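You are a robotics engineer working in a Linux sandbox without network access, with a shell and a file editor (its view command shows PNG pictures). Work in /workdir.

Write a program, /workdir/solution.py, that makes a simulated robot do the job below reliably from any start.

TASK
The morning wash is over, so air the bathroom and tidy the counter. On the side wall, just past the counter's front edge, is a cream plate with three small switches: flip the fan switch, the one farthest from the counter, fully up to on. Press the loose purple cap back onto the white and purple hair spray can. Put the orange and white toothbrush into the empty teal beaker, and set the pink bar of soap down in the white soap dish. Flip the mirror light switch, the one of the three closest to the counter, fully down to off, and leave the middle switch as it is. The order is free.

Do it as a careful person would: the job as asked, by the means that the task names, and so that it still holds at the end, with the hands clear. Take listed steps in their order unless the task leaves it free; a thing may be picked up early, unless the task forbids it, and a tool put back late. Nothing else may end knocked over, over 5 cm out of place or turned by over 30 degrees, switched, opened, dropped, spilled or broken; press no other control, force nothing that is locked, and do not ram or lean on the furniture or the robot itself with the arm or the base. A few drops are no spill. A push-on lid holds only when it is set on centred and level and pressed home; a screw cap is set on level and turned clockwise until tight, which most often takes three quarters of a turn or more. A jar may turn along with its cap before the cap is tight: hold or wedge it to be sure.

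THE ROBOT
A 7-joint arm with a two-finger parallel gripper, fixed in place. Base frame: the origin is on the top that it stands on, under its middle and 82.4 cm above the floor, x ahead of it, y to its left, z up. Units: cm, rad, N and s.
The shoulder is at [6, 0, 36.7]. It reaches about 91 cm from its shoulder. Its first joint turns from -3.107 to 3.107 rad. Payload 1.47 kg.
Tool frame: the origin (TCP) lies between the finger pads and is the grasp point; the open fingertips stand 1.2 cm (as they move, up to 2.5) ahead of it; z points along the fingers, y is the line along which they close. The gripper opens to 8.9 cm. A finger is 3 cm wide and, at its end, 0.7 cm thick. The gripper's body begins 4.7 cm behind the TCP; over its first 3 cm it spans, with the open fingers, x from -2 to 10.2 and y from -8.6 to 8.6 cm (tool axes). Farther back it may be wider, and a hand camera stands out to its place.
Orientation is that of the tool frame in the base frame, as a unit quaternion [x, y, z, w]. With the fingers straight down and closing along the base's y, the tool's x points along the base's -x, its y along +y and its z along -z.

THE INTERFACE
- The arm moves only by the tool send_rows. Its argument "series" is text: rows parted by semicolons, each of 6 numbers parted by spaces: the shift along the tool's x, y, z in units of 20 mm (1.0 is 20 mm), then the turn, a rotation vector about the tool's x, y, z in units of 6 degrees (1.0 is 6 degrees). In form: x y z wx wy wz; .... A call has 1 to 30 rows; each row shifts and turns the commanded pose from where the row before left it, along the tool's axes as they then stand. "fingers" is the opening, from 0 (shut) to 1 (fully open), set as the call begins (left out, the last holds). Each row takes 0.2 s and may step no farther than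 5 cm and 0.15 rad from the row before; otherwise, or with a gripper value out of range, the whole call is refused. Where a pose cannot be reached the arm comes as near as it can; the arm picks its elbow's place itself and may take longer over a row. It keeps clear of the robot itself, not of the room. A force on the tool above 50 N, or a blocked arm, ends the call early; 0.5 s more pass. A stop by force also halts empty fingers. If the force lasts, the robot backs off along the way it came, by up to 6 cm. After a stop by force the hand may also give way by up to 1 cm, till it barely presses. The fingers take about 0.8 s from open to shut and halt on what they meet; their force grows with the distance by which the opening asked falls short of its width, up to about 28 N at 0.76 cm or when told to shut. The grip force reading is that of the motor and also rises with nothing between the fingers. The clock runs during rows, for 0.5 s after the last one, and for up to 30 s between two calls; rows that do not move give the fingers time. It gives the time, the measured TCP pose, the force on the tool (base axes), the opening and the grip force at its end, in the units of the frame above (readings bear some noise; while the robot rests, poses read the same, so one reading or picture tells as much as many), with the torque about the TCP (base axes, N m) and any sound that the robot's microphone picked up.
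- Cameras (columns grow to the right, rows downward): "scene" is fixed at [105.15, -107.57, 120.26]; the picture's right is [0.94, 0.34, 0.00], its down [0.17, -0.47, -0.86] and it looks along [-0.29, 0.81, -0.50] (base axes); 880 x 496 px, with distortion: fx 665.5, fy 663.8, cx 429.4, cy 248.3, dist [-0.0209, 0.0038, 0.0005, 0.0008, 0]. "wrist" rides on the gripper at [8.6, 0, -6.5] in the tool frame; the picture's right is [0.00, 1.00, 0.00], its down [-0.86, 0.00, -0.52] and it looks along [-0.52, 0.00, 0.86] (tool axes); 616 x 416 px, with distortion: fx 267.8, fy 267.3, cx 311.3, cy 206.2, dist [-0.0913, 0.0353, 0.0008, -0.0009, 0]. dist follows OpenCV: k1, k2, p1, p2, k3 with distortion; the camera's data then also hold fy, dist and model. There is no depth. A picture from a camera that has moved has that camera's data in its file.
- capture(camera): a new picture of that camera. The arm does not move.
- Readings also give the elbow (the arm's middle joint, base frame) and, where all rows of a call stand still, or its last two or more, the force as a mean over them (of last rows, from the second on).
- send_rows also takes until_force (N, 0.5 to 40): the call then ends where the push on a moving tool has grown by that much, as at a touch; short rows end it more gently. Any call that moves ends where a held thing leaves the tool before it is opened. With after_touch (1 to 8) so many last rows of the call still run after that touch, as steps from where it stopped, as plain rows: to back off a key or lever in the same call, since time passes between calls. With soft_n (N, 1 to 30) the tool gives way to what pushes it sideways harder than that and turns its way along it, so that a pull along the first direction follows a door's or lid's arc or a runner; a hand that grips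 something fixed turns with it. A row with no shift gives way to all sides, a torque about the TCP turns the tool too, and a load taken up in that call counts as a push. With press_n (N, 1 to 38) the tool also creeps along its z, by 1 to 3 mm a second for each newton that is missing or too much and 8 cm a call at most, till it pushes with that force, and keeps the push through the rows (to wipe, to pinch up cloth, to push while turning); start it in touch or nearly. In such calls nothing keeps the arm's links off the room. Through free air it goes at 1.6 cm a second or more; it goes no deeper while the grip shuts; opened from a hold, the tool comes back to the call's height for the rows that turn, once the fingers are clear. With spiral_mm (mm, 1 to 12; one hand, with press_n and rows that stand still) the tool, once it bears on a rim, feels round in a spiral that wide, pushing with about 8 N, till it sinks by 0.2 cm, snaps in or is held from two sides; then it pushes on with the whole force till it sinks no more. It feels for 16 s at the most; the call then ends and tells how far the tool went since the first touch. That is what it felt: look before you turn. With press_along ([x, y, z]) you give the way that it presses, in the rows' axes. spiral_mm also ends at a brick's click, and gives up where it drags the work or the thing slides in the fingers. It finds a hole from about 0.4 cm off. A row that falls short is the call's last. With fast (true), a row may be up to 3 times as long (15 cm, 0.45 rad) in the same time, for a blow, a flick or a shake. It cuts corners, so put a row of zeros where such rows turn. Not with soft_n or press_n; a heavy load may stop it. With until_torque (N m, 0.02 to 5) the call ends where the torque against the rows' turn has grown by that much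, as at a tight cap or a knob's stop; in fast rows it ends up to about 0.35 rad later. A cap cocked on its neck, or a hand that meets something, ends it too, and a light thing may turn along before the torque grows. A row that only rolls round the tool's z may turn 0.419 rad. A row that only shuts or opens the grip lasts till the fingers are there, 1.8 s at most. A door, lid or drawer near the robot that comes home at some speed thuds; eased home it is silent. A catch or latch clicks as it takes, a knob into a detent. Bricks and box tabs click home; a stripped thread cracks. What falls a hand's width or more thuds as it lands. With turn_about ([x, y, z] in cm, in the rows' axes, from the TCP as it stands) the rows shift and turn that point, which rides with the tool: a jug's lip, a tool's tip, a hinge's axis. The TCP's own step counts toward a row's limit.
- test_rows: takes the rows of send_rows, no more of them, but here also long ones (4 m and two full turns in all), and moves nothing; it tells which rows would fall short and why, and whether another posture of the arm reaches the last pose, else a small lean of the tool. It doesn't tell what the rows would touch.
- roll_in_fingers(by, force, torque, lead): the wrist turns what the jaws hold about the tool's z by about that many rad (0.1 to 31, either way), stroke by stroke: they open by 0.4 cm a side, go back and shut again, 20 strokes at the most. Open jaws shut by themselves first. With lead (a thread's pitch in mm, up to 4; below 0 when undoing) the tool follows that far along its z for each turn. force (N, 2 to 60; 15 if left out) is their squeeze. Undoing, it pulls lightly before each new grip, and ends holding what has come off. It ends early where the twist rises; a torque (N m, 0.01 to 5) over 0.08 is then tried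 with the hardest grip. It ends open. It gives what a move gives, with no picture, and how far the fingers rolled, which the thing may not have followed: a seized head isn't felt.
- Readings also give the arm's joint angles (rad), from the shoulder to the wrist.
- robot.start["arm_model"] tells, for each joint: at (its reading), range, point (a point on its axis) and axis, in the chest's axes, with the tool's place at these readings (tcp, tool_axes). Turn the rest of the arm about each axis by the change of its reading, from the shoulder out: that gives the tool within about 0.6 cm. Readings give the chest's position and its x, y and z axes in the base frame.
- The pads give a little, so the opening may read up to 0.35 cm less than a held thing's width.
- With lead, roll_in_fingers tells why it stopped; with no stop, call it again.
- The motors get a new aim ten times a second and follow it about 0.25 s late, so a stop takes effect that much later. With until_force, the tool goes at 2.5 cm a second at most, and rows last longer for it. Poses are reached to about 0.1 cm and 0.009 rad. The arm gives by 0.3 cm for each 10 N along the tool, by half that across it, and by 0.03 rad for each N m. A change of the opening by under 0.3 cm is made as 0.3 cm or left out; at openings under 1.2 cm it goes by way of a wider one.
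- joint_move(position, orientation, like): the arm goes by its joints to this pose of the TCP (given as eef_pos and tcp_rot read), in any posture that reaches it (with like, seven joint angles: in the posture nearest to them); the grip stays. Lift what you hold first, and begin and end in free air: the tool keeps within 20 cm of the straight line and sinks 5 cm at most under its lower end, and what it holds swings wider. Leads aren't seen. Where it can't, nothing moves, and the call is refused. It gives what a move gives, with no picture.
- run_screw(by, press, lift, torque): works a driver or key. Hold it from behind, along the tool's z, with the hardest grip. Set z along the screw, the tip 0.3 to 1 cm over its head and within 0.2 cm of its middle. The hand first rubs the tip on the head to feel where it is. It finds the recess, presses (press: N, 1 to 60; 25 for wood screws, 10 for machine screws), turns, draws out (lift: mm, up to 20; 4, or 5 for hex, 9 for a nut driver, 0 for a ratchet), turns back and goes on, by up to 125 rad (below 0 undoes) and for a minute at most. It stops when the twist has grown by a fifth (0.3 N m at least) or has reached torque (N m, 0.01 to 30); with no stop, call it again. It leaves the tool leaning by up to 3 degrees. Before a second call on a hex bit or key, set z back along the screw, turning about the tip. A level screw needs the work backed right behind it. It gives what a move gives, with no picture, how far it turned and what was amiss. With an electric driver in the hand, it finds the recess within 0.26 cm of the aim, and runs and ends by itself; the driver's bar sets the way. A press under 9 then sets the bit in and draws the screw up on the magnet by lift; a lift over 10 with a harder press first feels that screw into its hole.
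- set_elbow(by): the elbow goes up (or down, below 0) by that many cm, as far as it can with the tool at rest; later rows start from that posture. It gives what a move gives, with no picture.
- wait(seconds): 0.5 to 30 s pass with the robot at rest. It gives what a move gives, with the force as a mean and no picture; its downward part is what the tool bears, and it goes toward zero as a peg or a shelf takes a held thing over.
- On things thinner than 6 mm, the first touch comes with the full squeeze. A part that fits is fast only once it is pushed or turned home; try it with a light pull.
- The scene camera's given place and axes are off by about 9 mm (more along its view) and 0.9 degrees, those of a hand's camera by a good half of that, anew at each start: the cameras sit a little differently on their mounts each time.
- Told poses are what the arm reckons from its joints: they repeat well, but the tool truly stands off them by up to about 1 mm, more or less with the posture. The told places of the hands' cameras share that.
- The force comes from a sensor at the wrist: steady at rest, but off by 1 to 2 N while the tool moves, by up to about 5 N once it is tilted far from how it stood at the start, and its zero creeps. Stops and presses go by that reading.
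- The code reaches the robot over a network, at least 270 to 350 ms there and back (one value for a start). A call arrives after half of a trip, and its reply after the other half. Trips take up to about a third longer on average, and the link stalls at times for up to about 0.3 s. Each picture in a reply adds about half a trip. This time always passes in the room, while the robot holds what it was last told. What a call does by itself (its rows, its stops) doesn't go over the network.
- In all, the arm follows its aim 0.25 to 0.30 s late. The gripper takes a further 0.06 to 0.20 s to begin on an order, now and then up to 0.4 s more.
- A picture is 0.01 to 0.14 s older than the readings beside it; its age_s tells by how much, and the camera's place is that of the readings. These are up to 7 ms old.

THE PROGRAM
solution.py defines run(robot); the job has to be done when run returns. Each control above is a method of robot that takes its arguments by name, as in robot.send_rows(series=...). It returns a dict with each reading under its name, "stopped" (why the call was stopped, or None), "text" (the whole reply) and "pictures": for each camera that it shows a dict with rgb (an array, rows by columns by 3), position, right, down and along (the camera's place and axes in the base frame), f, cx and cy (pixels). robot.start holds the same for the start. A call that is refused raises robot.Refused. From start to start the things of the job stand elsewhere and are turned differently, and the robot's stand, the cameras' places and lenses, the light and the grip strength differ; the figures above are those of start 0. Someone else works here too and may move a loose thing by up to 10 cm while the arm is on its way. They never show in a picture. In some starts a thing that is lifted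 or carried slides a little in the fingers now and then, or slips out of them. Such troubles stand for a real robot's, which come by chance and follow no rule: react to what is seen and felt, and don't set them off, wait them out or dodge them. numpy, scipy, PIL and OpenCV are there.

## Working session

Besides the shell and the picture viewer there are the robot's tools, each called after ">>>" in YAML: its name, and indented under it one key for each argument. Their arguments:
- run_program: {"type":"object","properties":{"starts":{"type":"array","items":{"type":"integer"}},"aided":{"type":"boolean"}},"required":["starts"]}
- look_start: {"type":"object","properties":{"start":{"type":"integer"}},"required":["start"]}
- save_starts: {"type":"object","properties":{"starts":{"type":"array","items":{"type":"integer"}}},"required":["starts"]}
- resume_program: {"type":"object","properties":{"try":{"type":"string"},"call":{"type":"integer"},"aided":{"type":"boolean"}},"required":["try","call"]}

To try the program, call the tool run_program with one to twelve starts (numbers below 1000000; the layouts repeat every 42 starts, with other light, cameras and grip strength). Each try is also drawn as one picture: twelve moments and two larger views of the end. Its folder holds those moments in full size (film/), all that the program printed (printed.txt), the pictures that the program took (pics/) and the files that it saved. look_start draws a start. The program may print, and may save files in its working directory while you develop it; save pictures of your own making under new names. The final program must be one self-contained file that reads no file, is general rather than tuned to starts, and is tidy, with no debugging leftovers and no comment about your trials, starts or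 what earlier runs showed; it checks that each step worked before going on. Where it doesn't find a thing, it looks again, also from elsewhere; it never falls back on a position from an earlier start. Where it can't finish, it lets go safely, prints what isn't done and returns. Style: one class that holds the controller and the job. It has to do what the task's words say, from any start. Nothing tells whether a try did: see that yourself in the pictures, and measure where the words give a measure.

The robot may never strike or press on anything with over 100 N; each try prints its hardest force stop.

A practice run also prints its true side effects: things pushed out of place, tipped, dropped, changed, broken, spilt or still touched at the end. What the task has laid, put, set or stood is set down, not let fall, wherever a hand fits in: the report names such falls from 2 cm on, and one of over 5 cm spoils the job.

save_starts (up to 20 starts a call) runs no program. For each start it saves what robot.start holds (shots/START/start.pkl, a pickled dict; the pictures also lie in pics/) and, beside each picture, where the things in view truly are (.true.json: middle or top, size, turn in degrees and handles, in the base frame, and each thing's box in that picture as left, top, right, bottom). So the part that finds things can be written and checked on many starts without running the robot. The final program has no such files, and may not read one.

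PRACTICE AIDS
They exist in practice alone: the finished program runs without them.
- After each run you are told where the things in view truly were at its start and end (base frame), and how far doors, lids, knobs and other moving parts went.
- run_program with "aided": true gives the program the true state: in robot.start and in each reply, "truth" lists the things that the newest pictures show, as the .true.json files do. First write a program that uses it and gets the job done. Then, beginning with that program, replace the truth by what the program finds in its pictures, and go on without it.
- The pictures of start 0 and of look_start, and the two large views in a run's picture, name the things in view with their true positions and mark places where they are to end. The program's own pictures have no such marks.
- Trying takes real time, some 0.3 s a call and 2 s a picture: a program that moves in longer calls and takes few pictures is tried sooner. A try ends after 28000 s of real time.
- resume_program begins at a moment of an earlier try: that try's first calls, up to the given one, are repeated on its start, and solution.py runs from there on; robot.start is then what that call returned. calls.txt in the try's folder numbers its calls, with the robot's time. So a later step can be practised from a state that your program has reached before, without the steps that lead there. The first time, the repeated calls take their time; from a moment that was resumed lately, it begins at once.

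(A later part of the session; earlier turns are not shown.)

```bash
cd /workdir && sed -n 900,1240p solution.py
```

```text
            if name not in {*self.things, *self.lost, self.held} and not self.find(name):
                self.lost.add(name)

    def find_room(self, views):
        """Place the room by the counter's front edge and the switch plate. Tells whether both are seen."""
        along, left, length = counter_edge(views)
        axes = spin(2, along)
        starts = [SHOULDER * FLAT + axes @ (ahead, left - COUNTER_EDGE, SWITCH_HEIGHT) for ahead in range(55, 105, 2)]
        fits = [self.fit("plate", (start, axes), views, None) for start in starts]
        (p, R), quality, share = max(fits, key=lambda found: found[1] * min(found[2], 1))
        if length > 18 and quality > SEEN and share > 0.7:
            self.room, self.switch_height = (p * FLAT, R), p[2]
        return self.room is not None

    def survey(self):
        """Find the room and the things in it, and learn from the same views how the camera sits and sees."""
        self.mount_error = NO_CHANGE
        foot, views = SHOULDER * FLAT, [self.capture()]
        p, R = self.tool
        for roll in (np.pi, np.pi / 2, -np.pi / 2):
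            if counter_edge(views)[2] < 18:
                views += self.views_from(p, heading(R) + roll, [(*abs(CAMERA_PLACE), 0, -CAMERA_LEAN)])
        along, _, length = counter_edge(views)
        if length < 18:
            raise Setback("the counter's edge is not to be seen")
        views = self.views_from(foot, along, NEAR_VIEWS)
        if len(views) < 2:
            raise Setback("the arm can't get to where it sees the counter")
        for vantage in ((50, -20, 45, -0.2, 1.1), (50, -5, 48, -0.6, 1.0)):
            if not self.find_room(views):
                views += self.views_from(foot, along, [vantage])
        if not self.find_room(views):
            raise Setback("the switch plate is not to be seen")
        toward_wall = self.room[1][:, 0]
        views += self.views_from(foot + toward_wall * ((self.room[0] - foot) @ toward_wall), along, FAR_VIEWS)
        self.mount_error, self.gains = mount_error(views), white_balance(views)
        for view in views:
            view.pose, view.gains = compose(view.pose, self.mount_error), self.gains
        self.find_room(views)
        for name in SIZE:
            self.recognise(name, views)

    def lever_state(self, lever):
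        """Look at the plate from close by, place it anew, and tell whether a lever is up (1) or down (-1)."""
        for aside, above in ((0.1, 7), (-0.15, 9), (0.25, 4)):
            plate = raised(self.room, self.switch_height)
            reach = np.linalg.norm((plate[0] - SHOULDER) * FLAT)
            vantage = min(reach - 24, 72), 0, self.switch_height + above, aside * lever, 1.2
            for view in self.views_from(SHOULDER * FLAT, bearing(plate[0]), [vantage]):
                (p, R), quality, share = self.fit("plate", plate, [view], None, (0.4, 0.3, 0.12, 0.04))
                up, down = (support(view, self.marks("lever", pose, view), stacked([pose]), 0.05)[0] / 20 for pose in
                            ((p + SWITCH_PITCH * lever * R[:, 1], R @ spin(1, way * LEVER_SWING)) for way in (1, -1)))
                if quality > SEEN and share > 0.6 and abs(up - down) > 0.15:
                    self.room, self.switch_height = (p * FLAT, R), p[2]
                    return 1 if up > down else -1
        raise Setback("the lever can't be made out")

    # ---- Choosing grips and places ----

    @staticmethod
    def holds(name):
        """The tool poses, in the thing's frame, that grip it, and how much each is to be avoided."""
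        if name == "cap":
            tilt, height = grid(np.radians(np.arange(-20, 61, 5)), (4.0, 4.7))
            return (np.outer(height, UP), pointing(0 * tilt, tilt)), 0.5 * tilt ** 2 + 0.6 * (height - 4.0)
        if name == "fallen cap":
            tilt = np.radians(np.arange(-180, 180, 10))
            R = np.vstack([pointing(0 * tilt, tilt), pointing(0, -np.pi / 2) @ spin(2, [np.pi / 2, -np.pi / 2])])
            return (np.outer(SIZE["cap"][2] / 2 - 0.9 * R[:, 2, 2], UP) - R[:, :, 2], R), np.zeros(len(R))
        if name == "beaker":
            tilt = np.radians(np.arange(-15, 61, 15))
            return (np.outer(9.3 + 0 * tilt, UP), pointing(0 * tilt, tilt)), 0.5 * tilt ** 2
        if name == "soap":
            along, side, tilt = grid((0.0,), (0.0,), np.radians(np.arange(-30, 49, 6)))
            lowest, gap, inset, avoid = 0.55 - 0.4 * abs(tilt), 5.5, 0.9, 1.5 * tilt ** 2
        else:
            along, side, tilt = grid((-5, -2.5, 0, 3, 4, 5), (0, np.pi), np.radians((-30, -20, 0, 20, 30, 40, 50)))
            lowest, gap, inset, avoid = 0.0, 1.0, 0.5, 0.5 * tilt ** 2 + 0.3 * (along == 3)
        R = pointing(side, tilt)
        # The spot of the pads that is to meet the thing lies toward the corner that hangs lowest.
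        spot = np.outer(np.clip(4 * tilt, -1, 1), [inset - 1.5, 0, 0]) + (fingertip(gap) - inset) * UP
        x = along - (R @ spot[..., None])[:, 0, 0]
        return (np.c_[x, 0 * x, lowest + fingertip(gap) * np.cos(tilt) + 1.5 * abs(np.sin(tilt))], R), avoid

    @staticmethod
    def alike(name, pose):
        """The poses that leave a thing looking as it does in this one."""
        yaw = np.arange(0, 2 * np.pi, np.pi / 18 if name in ROUND else 2 * np.pi if name == "brush" else np.pi)
        return np.tile(pose[0], (len(yaw), 1)), pose[1] @ spin(2, yaw)

    @staticmethod
    def nearest_alike(name, pose, wanted):
        """The pose that looks like this one and is turned most nearly as wanted."""
        R = pose[1].T @ wanted
        yaw = np.arctan2(R[1, 0] - R[0, 1], R[0, 0] + R[1, 1])
        yaw = yaw if name in ROUND else 0 if name == "brush" else np.pi * np.round(yaw / np.pi)
        return pose[0], pose[1] @ spin(2, yaw)

    def homes(self, name, things):
        """The poses in which a thing is put away."""
        if name == "cap":
            return self.alike(name, raised(things["can"], CAP_SEAT))
        if name == "soap":
            return self.alike(name, raised(things["dish"], DISH_FLOOR))
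        lean, yaw = grid((-0.2, 0.0, 0.2), np.arange(18) * np.pi / 9)
        R = spin(2, yaw) @ spin(1, lean - np.pi / 2)
        foot = things["beaker"][0] + BEAKER_FLOOR * UP - 4 * R[:, :, 0] * FLAT
        return foot + R @ [SIZE["brush"][0], 0, -0.5], R

    def handling(self, name, things, poses, holds, home=False):
        """How hard it is to take or leave a thing with each of the holds (rows) at each of the poses (columns)."""
        around = {other: pose for other, pose in things.items() if other != name}
        beside = {other: pose for other, pose in around.items() if not home or other != HOME[name]}
        h, i = grid(np.arange(len(holds[0])), np.arange(len(poses[0])))
        tools = compose(picked(poses, i), picked(holds, h))
        cost = self.effort(tools, (RELEASE_GAP if home else APPROACH_GAP)[name], around if name == "brush" else beside,
                           CRUISE - CAP_SEAT * (home and name == "cap"))
        cost[abs(tools[1][:, 2, 1]) > 0.05] = np.inf
        return (cost + 0.5 * (1 + tools[1][:, 2, 2]) ** 2).reshape(len(holds[0]), -1)

    def homing(self, name, things):
        """For each hold, how hard it is to put the thing away with it."""
        holds, cost = self.holds(name)
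        if name == "brush":
            cost = np.where(holds[0][:, 0] + 1.8 * holds[1][:, 0, 2] > 2.2, cost, np.inf)
        ok = np.isfinite(cost)
        cost[ok] += self.handling(name, things, self.homes(name, things), picked(holds, ok), True).min(1)
        return cost

    def picking(self, name, things):
        """For each hold, how hard it is to take the thing with it, and the thing's pose that goes with that."""
        starts = self.alike(name, things[name])
        cost = self.handling(name, things, starts, self.holds(kind_of(name, things[name]))[0])
        if self.clearance(*stacked([things[name]]), thing_balls(name), {}, floor=False)[0] < -0.2:
            cost += np.inf
        return cost.min(1), picked(starts, cost.argmin(1))

    def fits(self, name, poses, things):
        """The room that a thing has in each pose on the counter: from the others, and from the counter's edge."""
        around = {other: pose for other, pose in things.items() if other != name}
        from_edge = (poses[0] - self.room[0]) @ self.room[1][:, 1] - COUNTER_EDGE
        return np.minimum(self.clearance(*poses, thing_balls(name), around, floor=False), from_edge - 3.5)

    def free_spots(self, name, any_way_up=False):
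        """Poses in which a thing could be laid down, at the few most open spots of the counter."""
        x, y = grid(np.arange(-80, -5, 2.0), np.arange(COUNTER_EDGE + 6, 41, 2.0))
        p = self.room[0] + np.c_[x, y, 0 * x] @ self.room[1].T
        radius = np.linalg.norm((p - SHOULDER) * FLAT, axis=1)
        worth = (np.minimum(self.distance(p + UP, self.others(name)), 7) + np.minimum(y - COUNTER_EDGE, 12) / 2
                 + np.minimum(self.distance(p + 9 * UP, self.others(name)), 13) - abs(radius - 48) / 6)
        unseen = [(place, 20) for other, place in self.last_seen.items() if other not in (name, *self.things)]
        for place, berth in unseen + [(pose[0] * FLAT, 10) for pose in self.balked]:
            worth -= np.clip(berth - np.linalg.norm(p - place, axis=1), 0, None)
        spots = []
        for _ in range(3):
            spots.append(p[worth.argmax()])
            worth[np.linalg.norm(p - spots[-1], axis=1) < 9] = -np.inf
        i, yaw, tip = grid(np.arange(3), np.arange(18) * np.pi / 9, np.arange(4 if any_way_up else 1))
        poses = resting(name, np.array(spots)[i], yaw, tip)
        room = self.fits(name, poses, self.things)
        if room.max() <= 1.2:
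            raise Setback(f"there is no free spot for the {name}")
        return picked(poses, room > 1.2)

    def shifts(self, name):
        """The poses to which a thing can be shifted along the counter; one that is to stay keeps near its origin."""
        start = self.things[name]
        length, angle = grid((5, 8, 12, 17) if name in HOME else (NUDGE,), np.arange(32) * np.pi / 16)
        steps = length[:, None] * spin(2, angle)[:, :, 0]
        if name not in HOME:
            steps += self.origins.get(name, start[0]) - start[0]
        R = np.tile(start[1], (len(steps), 1, 1))
        room = np.min([self.fits(name, (start[0] + share * steps, R), self.things) for share in (0.35, 0.7, 1)], 0)
        ok = room > min(0.6, self.fits(name, stacked([start]), self.things)[0])
        return list(zip(start[0] + steps[ok], R[ok]))

    def pushing(self, name, goal):
        """How hard it is to bring a flat thing to the goal with the shut fingers, and their pose in its frame.

        They go behind the slippery soap, and onto the floor of the dish.
        """
        start, inside = self.things[name], name == "dish"
        way = unit((goal[0] - start[0]) @ start[1])
        behind, yaw, tilt = grid((0.0, -1.2) if inside else np.arange(4.5, 11), np.arange(12) * np.pi / 6,
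                                 (0, 0.35, 0.7, 0.95, -0.35, -0.7, -0.95))
        R = pointing(np.arctan2(way[1], way[0]) + yaw, tilt)
        p = -behind[:, None] * way - R[:, :, 2] * (fingertip(0) - 0.8)
        p[:, 2] = (DISH_FLOOR if inside else 0.4) + fingertip(0) * np.cos(tilt) + 1.5 * abs(np.sin(tilt))
        cost = 0.1 * abs(behind) + 0.5 * tilt ** 2 + (not inside) * (abs(np.sin(2 * yaw)) + 0.5 * np.cos(yaw) ** 2)
        cost += self.effort(compose(start, (p, R)), 0, self.others(name) if inside else self.things, CRUISE)
        cost += self.effort(compose(goal, (p + 2 * way * (not inside), R)), 0, self.others(name), CRUISE)
        return cost.min() / 2, picked((p, R), cost.argmin())

    def dragging(self, goal):
        """How hard it is to reach in for the soap and drag it to the goal, and the tool's pose in its frame.

        The fingers take it by its sides or by its ends, and may get under the stand's overhang for that.
        """
        start, around, options = self.things["soap"], self.others("soap"), []
        side, tilt, across = grid((0, np.pi), np.radians(np.arange(-64, 65, 8)), np.linspace(-0.8, 0.8, 5))
        # The pads meet the soap's middle this far behind their tips, when those just clear the counter.
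        inset = (1.25 - 1.5 * abs(np.sin(tilt)) - across * np.sin(tilt)) / np.cos(tilt)
        for yaw, width, gap in ((0, 5.5, APPROACH_GAP["soap"]), (np.pi / 2, 8.4, FULL_GAP)):
            R, spot = pointing(yaw + side, tilt), np.c_[across, 0 * across, fingertip(width) - inset]
            holds = compose((middle_of("soap", NO_CHANGE), R), (-spot, np.eye(3)))
            first, last = compose(start, holds), compose(goal, holds)
            cost = np.where(inset > 0.6, across ** 2 + tilt ** 2, np.inf)
            cost += sum(self.effort(drawn_back(tools, REACH_IN), gap, around, CRUISE) for tools in (first, last))
            path = [drawn_back(first, length) for length in np.arange(0, REACH_IN, 1.5)]
            path += [(first[0] + share * (last[0] - first[0]), first[1]) for share in (0.25, 0.5, 1)]
            for tools, (balls, floor) in itertools.product(path, ((hand_balls(gap), True), (finger_balls(gap), False))):
                cost[self.clearance(*tools, balls, around, floor, from_side=True) < 0.4] = np.inf
            options.append((cost.min() / 2, picked(holds, cost.argmin())))
        return min(options, key=lambda option: option[0])

    def righting(self, holds):
        """For each hold on a fallen cap, how hard it is to get it upright, and the pose to lay it down in first.

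        Each move takes it across or end to end, and turns it over by a quarter at the most.
        """
        spots = self.free_spots("cap", any_way_up=True)
        there = self.handling("cap", self.things, spots, holds)
        to_go = np.where(spots[1][:, 2, 2] > 0.9, 0, np.inf)
        for _ in range(2):
            to_go = np.minimum(to_go, 4 + (there + (there + to_go).min(1)[:, None]).min(0))
        return (there + to_go).min(1), picked(spots, (there + to_go).argmin(1))

    def plan(self, name):
        """The next move toward putting a thing away, as (what to do, to which thing, its pose, the hold, the goal).

        Where the thing or its home is hemmed in, the move only makes room.
        """
        fallen = kind_of(name, self.things[name]) != name
        holds, avoid = self.holds(kind_of(name, self.things[name]))
        picking, starts = self.picking(name, self.things)
        homing, goals = self.righting(holds) if fallen else (self.homing(name, self.things), None)
        h = (picking + homing).argmin()
        cost, best = picking[h] + homing[h], (self.put_home, name, picked(starts, h), picked(holds, h))
        if fallen:
            best = self.lay_down, *best[1:], picked(goals, h)
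        elif cost > 6 and np.isfinite(picking.min()) and np.isfinite(homing.min()):
            spots = self.free_spots(name)
            there = self.handling(name, self.things, spots, holds)
            total = (picking + avoid)[:, None] + there + (there + homing[:, None]).min(0) + 1
            if total.min() < cost:
                h, s = np.unravel_index(total.argmin(), total.shape)
                cost, best = total.min(), (self.lay_down, name, picked(starts, h), picked(holds, h), picked(spots, s))
        for other in ("soap", "dish") if name == "soap" else ("beaker",):
            if cost < 9 or other not in self.things:
                continue
            options = []
            for goal in self.shifts(other):
                things = {**self.things, other: goal}
                after = self.picking(name, things)[0] + (self.homing(name, things) if other == "dish" else homing)
                options.append((after.min() + 0.015 * ((goal[0] - self.things[other][0]) ** 2).sum() + 2, goal))
            for after, goal in sorted(options, key=lambda option: option[0]):
                if after < cost:
                    extra, move = self.shifting(other, goal)
                    if after + extra < cost:
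                        cost, best = after + extra, move
        if not np.isfinite(cost):
            raise Setback(f"the hand has no room to bring the {name} to the {HOME[name]}")
        return best

    def shifting(self, name, goal):
        """How hard it is to shift a thing along the counter to the goal, and the move that does it."""
        if name not in ROUND:
            cost, hold = self.pushing(name, goal)
            if np.isfinite(cost) or name == "dish":
                return cost, (self.push, name, self.things[name], hold, goal)
            cost, hold = self.dragging(goal)
            return cost + 4, (self.drag, name, self.things[name], hold, goal)
        holds, avoid = self.holds(name)
        starts, goals = self.alike(name, self.things[name]), self.alike(name, goal)
        cost = avoid[:, None] + sum(self.handling(name, self.things, poses, holds) for poses in (starts, goals))
        h, i = np.unravel_index(cost.argmin(), cost.shape)
        return cost.min() / 2, (self.slide, name, picked(starts, i), picked(holds, h), picked(goals, i))

    # ---- Taking and setting down ----

    def check_plan(self, planned):
        """Look, and make sure that no thing stands clearly elsewhere than was planned for."""
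        self.look()
        for name, (p, R) in planned.items():
            now = self.nearest_alike(name, self.things[name], R) if name in self.things else None
            if now is None or np.linalg.norm(now[0] - p) > 1.0 or np.linalg.norm(turn_between(R, now[1])) > 0.2:
                raise Setback(f"the {name} is no longer where it was")

    def come_down(self, name, start, hold):
        """Bring the tool to just over its hold on a thing, looking on the way down. Gives the thing's pose."""
        planned = dict(self.things)
        self.travel(raised(compose(start, hold), CRUISE))
        for height in (9.0, 4.0, 1.0):
            self.check_plan(planned)
            start = self.nearest_alike(name, self.things[name], start[1])
            p, R = raised(compose(start, hold), height)
            self.move((p * FLAT + self.tool[0][2] * UP, R), (p, R))
        return start

    def touch_down(self, pose, touch=3.0):
        """Go down to a pose, and a little beyond, till something bears the tool. Gives how far over it that was."""
        if self.tool[0][2] < pose[0][2] + 1.4 or not self.glide(raised(pose, 1.2), pace=0.4, touch=touch + 1):
            self.glide(raised(pose, -1.2), pace=0.12, touch=touch)
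        return self.tool[0][2] - pose[0][2]

    def take(self, name, start, hold):
        self.set_gap(APPROACH_GAP[name])
        start = self.come_down(name, start, hold)
        if name != "brush":
            self.move(compose(start, hold))
        elif abs(self.touch_down(compose(start, hold))) > 0.6:
            self.balked.append(self.tool)
            raise Setback("the fingers did not get down to the counter beside the brush")
        self.set_gap(0)
        if not HELD_GAP[name][0] < self.gap < HELD_GAP[name][1]:
            self.balked.append(self.tool)
            self.set_gap(APPROACH_GAP[name])
            raise Setback(f"the fingers missed the {name}")
        self.held = name
        del self.things[name]
        self.grip = np.where([1, 0, 1], compose(invert(self.tool), start)[0], invert(hold)[0]), hold[1].T

    def tool_for(self, goal):
        """The tool's pose that puts the held thing at the goal."""
        return compose(goal, invert(self.grip))

    def let_go(self):
        """Open the fingers a little, leave the thing where it is and rise."""
        name, self.held = self.held, None
        self.things[name] = compose(self.tool, self.grip)
        self.set_gap(RELEASE_GAP[name])
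        if name == "brush" and self.things[name][1][2, 0] > 0.7:
            p, R = self.tool
            self.glide((p - 4.5 * R[:, 2] + 2 * UP, R), pace=0.5, touch=6)
        self.rise()

    def leave_in_dish(self, load):
        """Let the soap go in the dish, whose sloping walls leave the fingers little room to open.

        load is the upward force on the tool as it carried the soap. Unless that grows, the soap or the dish clings
        to the fingers: then they go back down, shut, and open a little higher.
```

```bash
cd /workdir && sed -n 1240,1540p solution.py
```

```text
        to the fingers: then they go back down, shut, and open a little higher.
        """
        down, self.held = self.tool, None
        self.things["soap"] = compose(down, self.grip)
        self.set_gap(RELEASE_GAP["soap"])
        for height in (0.7, 1.2):
            self.glide(raised(self.tool, 1.6), pace=0.3)
            if self.rest(1.5)[2] - load > 0.15:
                break
            self.touch_down(down)
            self.set_gap(0)
            self.glide(raised(down, height), pace=0.2)
            self.set_gap(RELEASE_GAP["soap"] + 0.15)
        self.rise()

    def set_down(self, goal):
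        """Carry the held thing to a pose on the bare counter and leave it there."""
        planned = dict(self.things)
        self.travel(raised(self.tool_for(goal), CRUISE))
        for height in (9.0, 3.0):
            self.check_plan(planned)
            self.move(raised(self.tool_for(goal), height))
        if self.touch_down(self.tool_for(goal)) > 2.5:
            raise Setback(f"the {self.held} met something over the counter")
        self.let_go()

    def free_hand(self):
        """Lay whatever the hand holds on a free spot of the counter."""
        if self.held:
            spots = self.free_spots(self.held, any_way_up=self.held == "cap")
            cost = self.handling(self.held, self.things, spots, stacked([invert(self.grip)]))[0]
            cost -= 30 * spots[1][:, 2, 2]
            if not np.isfinite(cost).any():
                raise Setback(f"there is no spot to lay the {self.held} down")
            self.set_down(picked(spots, cost.argmin()))

    # ---- The moves that a plan is made of ----

    def lay_down(self, name, start, hold, goal):
        self.take(name, start, hold)
        self.set_down(goal)

    def slide(self, name, start, hold, goal):
        self.take(name, start, hold)
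        self.origins.setdefault(name, start[0])
        self.move(raised(self.tool, 0.5), raised(self.tool_for(goal), 0.5), pace=0.3, touch=10)
        self.touch_down(self.tool_for(goal))
        self.let_go()

    def push(self, name, start, hold, goal):
        self.set_gap(0)
        pose, shift = compose(self.come_down(name, start, hold), hold), goal[0] - start[0]
        if name == "dish":
            self.touch_down(pose)
            self.origins.setdefault(name, start[0])
            # The fingers may slide over its floor, as far as its wall, before the dish comes along.
            for _ in range(3):
                self.bear_down((self.tool[0] + shift, self.tool[1]))
                likely = goal[0] - shift / 3, goal[1]
                seen, quality, share = self.fit(name, likely, [self.capture()], self.others(name))
                shift = goal[0] - seen[0]
                if quality < SEEN or share < 0.3 or np.linalg.norm(shift) < 0.5:
                    break
        else:
            self.move(pose)
            p, R = self.tool
            slack = self.clearance(*stacked([self.tool]), finger_balls(0), {name: self.things[name]}, floor=False)[0]
            self.glide((p + shift + slack * unit(shift), R), pace=0.4, touch=6)
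            self.glide((self.tool[0] - unit(shift), R), pace=0.4, touch=6)
        self.things[name] = goal
        self.rise()

    def drag(self, name, start, hold, goal):
        """Reach in along the fingers and drag the soap out. By its ends it only just fits between them."""
        planned, gap = dict(self.things), FULL_GAP if abs(hold[1][0, 1]) > 0.5 else APPROACH_GAP[name]
        self.set_gap(gap)
        pose = compose(self.come_down(name, start, drawn_back(hold, REACH_IN)), hold)
        try:
            self.move(drawn_back(pose, REACH_IN), drawn_back(pose, REACH_IN / 2))
            self.check_plan(planned)
            self.move(compose(self.nearest_alike(name, self.things[name], start[1]), hold), pace=0.2)
            self.set_gap(0)
            if self.gap < HELD_GAP[name][0]:
                raise Setback(f"the fingers missed the {name}")
            self.glide((pose[0] + goal[0] - start[0], pose[1]), pace=0.3, touch=10)
            self.things[name] = goal
        finally:
            self.set_gap(gap)
            self.glide(drawn_back(self.tool, REACH_IN), pace=0.4, touch=6)
        self.rise()

    def put_home(self, name, start, hold):
        self.take(name, start, hold)
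        for tries_left in (2, 1, 0):
            try:
                load = self.bring_home(name)
                break
            except Setback:
                if self.held and tries_left and self.find(HOME[name]):
                    self.find_missing()
                if not self.held or not tries_left or HOME[name] not in self.things:
                    raise
        if name == "cap":
            self.press_cap(load)
        if name == "soap":
            self.leave_in_dish(load)
        else:
            self.let_go()

    def bring_home(self, name):
        """Carry the held thing over its home and lower it till the home bears it.

        Gives the upward force on the tool as it was just before.
        """
        planned, home = dict(self.things), HOME[name]
        cost = self.handling(name, planned, self.homes(name, planned), stacked([invert(self.grip)]), True)[0]
        if not np.isfinite(cost.min()):
            raise Setback(f"the {name} can't be brought to the {home} as it is held")

        def over_home(height):
            return raised(self.tool_for(picked(self.homes(name, self.things), cost.argmin())), height)

        self.travel(over_home(CRUISE - CAP_SEAT * (name == "cap")))
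        for height in {"cap": (4.5, 4.5), "soap": (9.0, 4.0, 4.0), "brush": (11.5, 11.5)}[name]:
            self.check_plan(planned)
            self.move(over_home(self.tool[0][2] - over_home(0)[0][2]), over_home(height))
        load = self.rest(1.5)[2]
        # A thing that has slid down in the fingers comes to rest that much earlier. Only the cap has no room for doubt.
        sag = self.sag() if name == "cap" else {"soap": 1.4, "brush": 3.0}[name]
        off = self.seat_cap(over_home(0), sag) if name == "cap" else self.touch_down(over_home(0), 2.5)
        if not -0.6 < off < sag + 0.95:
            raise Setback(f"the {name} did not come to rest in its place")
        if name == "brush":
            self.check_beaker(off)
        return load

    def seat_cap(self, pose, sag):
        """Lower the cap over the can's top. Gives how far over the pose it comes to rest.

        Where its rim lands on the can instead and doesn't slide on under a light push, the torque tells on which
        side it bears, and the cap is moved that way.
        """
        for _ in range(7):
            force, torque = self.rest(1.0), np.array(self.reading["wrist_torque"])
            off = self.touch_down(pose, 2.5)
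            if not 0.95 < off - sag < 4:
                break
            push = self.bear_down(*[self.tool] * 8) - force
            if self.tool[0][2] < pose[0][2] + off - 0.3:
                pose = self.tool[0] * FLAT + pose[0][2] * UP, pose[1]
                self.glide(raised(self.tool, 0.3), pace=0.3)
                continue
            rim = self.tool[1] @ self.grip[0]
            twist = 100 * (np.array(self.reading["wrist_torque"]) - torque) - np.cross(rim, push)
            pose = pose[0] + unit(np.cross(UP, twist)) * (0.3 if off - sag < 2.6 else 0.7), pose[1]
            self.glide(raised(self.tool, 1.0), pace=0.3)
            self.move(raised(pose, off + 1.0), pace=0.2)
        return off

    def press_cap(self, load):
        """Press the cap home; once it is fast, the can comes along when the cap is lifted a little."""
        for push in (16, 23, 30):
            self.glide(raised(self.tool, -3), pace=0.15, touch=push)
            self.glide(raised(self.tool, 1.2), pace=0.2)
            self.cap_locked = load - self.rest(1.5)[2] > 0.55
            self.touch_down(raised(self.tool, -0.6), 2.5)
            if self.cap_locked:
                return
        raise Setback("the cap did not lock on the can")

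    # ---- The switches ----

    def lever_push(self, lever, way):
        """The tool's pose that has the shut fingers' edge on a level with the lever's pivot; None if out of reach."""
        origin, axes = self.room
        spot = origin + axes @ [-1.5, SWITCH_PITCH * lever, self.switch_height]
        yaw, pitch = grid(np.linspace(0, 1, 6), np.linspace(0, 0.32, 5))
        R = pointing(heading(axes) + yaw * wrap(bearing(spot) - heading(axes)), np.pi / 2 - pitch)
        p = spot - R @ [1.5 * way, 0, fingertip(0)]
        corners = np.array([(x, y, fingertip(0)) for x in (-1.5, 1.5) for y in (-0.7, 0.7)])
        room = -((p[:, None] + corners @ R.transpose(0, 2, 1) - origin) @ axes[:, 0]).max(1)
        cost = postures(p + 2 * UP, R, 121)[1] + postures(p - 2 * UP, R, 121)[1] - 4 * room
        return picked((p, R), cost.argmin()) if np.isfinite(cost.min()) else None

    def push_lever(self, pose, way):
        back = -unit(pose[1][:, 2] * FLAT)
        p, R = raised(pose, -1.9 * way)
        self.set_gap(0)
        self.travel((p + 8 * back, R))
        self.move((p + 2.5 * back, R))
        self.glide((p, R), pace=0.3, touch=8)
        self.glide(raised(pose, 0.3 * way), pace=0.12, touch=8)
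        p = self.tool[0] - 0.3 * way * UP
        self.glide((p + 4 * back, R), pace=0.6)
        self.glide((p + 14 * back, R))

    def graze_lever(self, lever, way, aside):
        """Flip a lever that only the outer corner of a fingertip reaches, with the arm at full stretch."""
        origin, axes = self.room
        self.set_gap(5.2)
        corner = np.array([-1.5, self.gap / 2 + 0.6, fingertip(self.gap)])
        off_axis = corner * FLAT
        line = unit((HAND[2] + corner[2]) * UP + unit(off_axis) * (np.linalg.norm(off_axis) - HAND[0]))
        toward = unit((origin + axes @ [-2.05, SWITCH_PITCH * lever + aside, 0] - SHOULDER) * FLAT)

        def stretched(height, distance):
            rise = self.switch_height + way * height - SHOULDER[2]
            ray = toward * np.sqrt(distance ** 2 - rise ** 2) + rise * UP
            R = frame(ray, UP - axes[:, 1]) @ frame(line, np.array([1.0, 0, 0])).T
            return SHOULDER + ray - R @ corner, R

        self.travel(stretched(-2.0, 86))
        self.glide(*[stretched(-2.0, d) for d in (90, 92, 93, 93.6)], pace=0.6)
        for _ in range(5):
            self.glide(stretched(-2.0, FULL_STRETCH + 0.1), pace=0.07)
            if np.linalg.norm(compose(self.tool, (corner, np.eye(3)))[0] - SHOULDER) > FULL_STRETCH - 0.02:
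                break
        self.glide(*[stretched(h, FULL_STRETCH + 0.1) for h in np.linspace(-1.9, 0.8, 25)], touch=15)
        self.glide(*[stretched(0.8, d) for d in (93, 90, 84, 76)])

    # ---- The job ----

    def flip(self, lever, way):
        """Flip the lever numbered 1 (nearest the counter) or -1 (farthest from it) up (1) or down (-1)."""
        asides = [0.1, 1.1, 0.6, 0.35, 0.85, 0.6]
        while self.lever_state(lever) != way:
            if not asides:
                raise Setback("the lever did not go over")
            pose, aside = self.lever_push(lever, way), asides.pop()
            if pose is None:
                self.graze_lever(lever, way, aside)
            else:
                self.push_lever(pose, way)

    def is_home(self, name):
        (p, R), home = self.things[name], self.things[HOME[name]]
        along, across, up = abs((p - home[0]) @ home[1])
        if name == "soap":
            return up > 0.5 and along < 1.6 and across < 1.2 and abs(R[:, 0] @ home[1][:, 1]) < 0.35
        return up > 5 and (name != "cap" or self.cap_locked)

    def put_away(self, name):
        """Bring a thing to its home, making room first where that is needed, and see that it is there."""
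        for _ in range(8):
            self.find_missing()
            for needed in (name, HOME[name]):
                if needed not in self.things:
                    self.lost -= {name, HOME[name]}
                    raise Setback(f"the {needed} is not to be seen")
            if self.is_home(name):
                self.stowed.add(name)
                return
            move, moved, *how = self.plan(name)
            move(moved, *how)
            self.find(moved)
        raise Setback(f"the {name} is not in its place")

    def attempt(self, step, *arguments, tries=6):
        """Do a step, starting it anew after a setback. Gives the last setback if it can't be done."""
        for _ in range(tries):
            try:
                self.free_hand()
                return step(*arguments)
            except Setback as setback:
                trouble = str(setback)
                with contextlib.suppress(Setback):
                    self.rise()
        return trouble

    def drop_off(self):
        """As a last resort, leave what the hand holds on whatever lies under it."""
        with contextlib.suppress(Setback):
            if self.held:
                self.glide((self.tool[0] * FLAT, self.tool[1]), pace=0.3, touch=3)
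                self.let_go()

    def run(self):
        steps = {"the mirror light is not switched off": (self.flip, 1, -1),
                 "the fan is not switched on": (self.flip, -1, 1),
                 "the soap is not in its dish": (self.put_away, "soap"),
                 "the cap is not on the can": (self.put_away, "cap"),
                 "the toothbrush is not in the beaker": (self.put_away, "brush")}
        lost = self.attempt(self.survey, tries=2)
        troubles = {undone: lost or self.attempt(*step) for undone, step in steps.items()}
        # Once more: the other steps may have made room for one that failed, or a thing may have been disturbed since.
        for undone, step in steps.items():
            if not lost and step[0] == self.put_away:
                troubles[undone] = self.attempt(*step, tries=3)
        if self.attempt(self.rise, tries=2):
            self.drop_off()
        report = [f"Not done: {undone}: {trouble}." for undone, trouble in troubles.items() if trouble]
        print("\n".join(report) or "The job is done.")


def run(robot):
    BathroomJob(robot).run()
```

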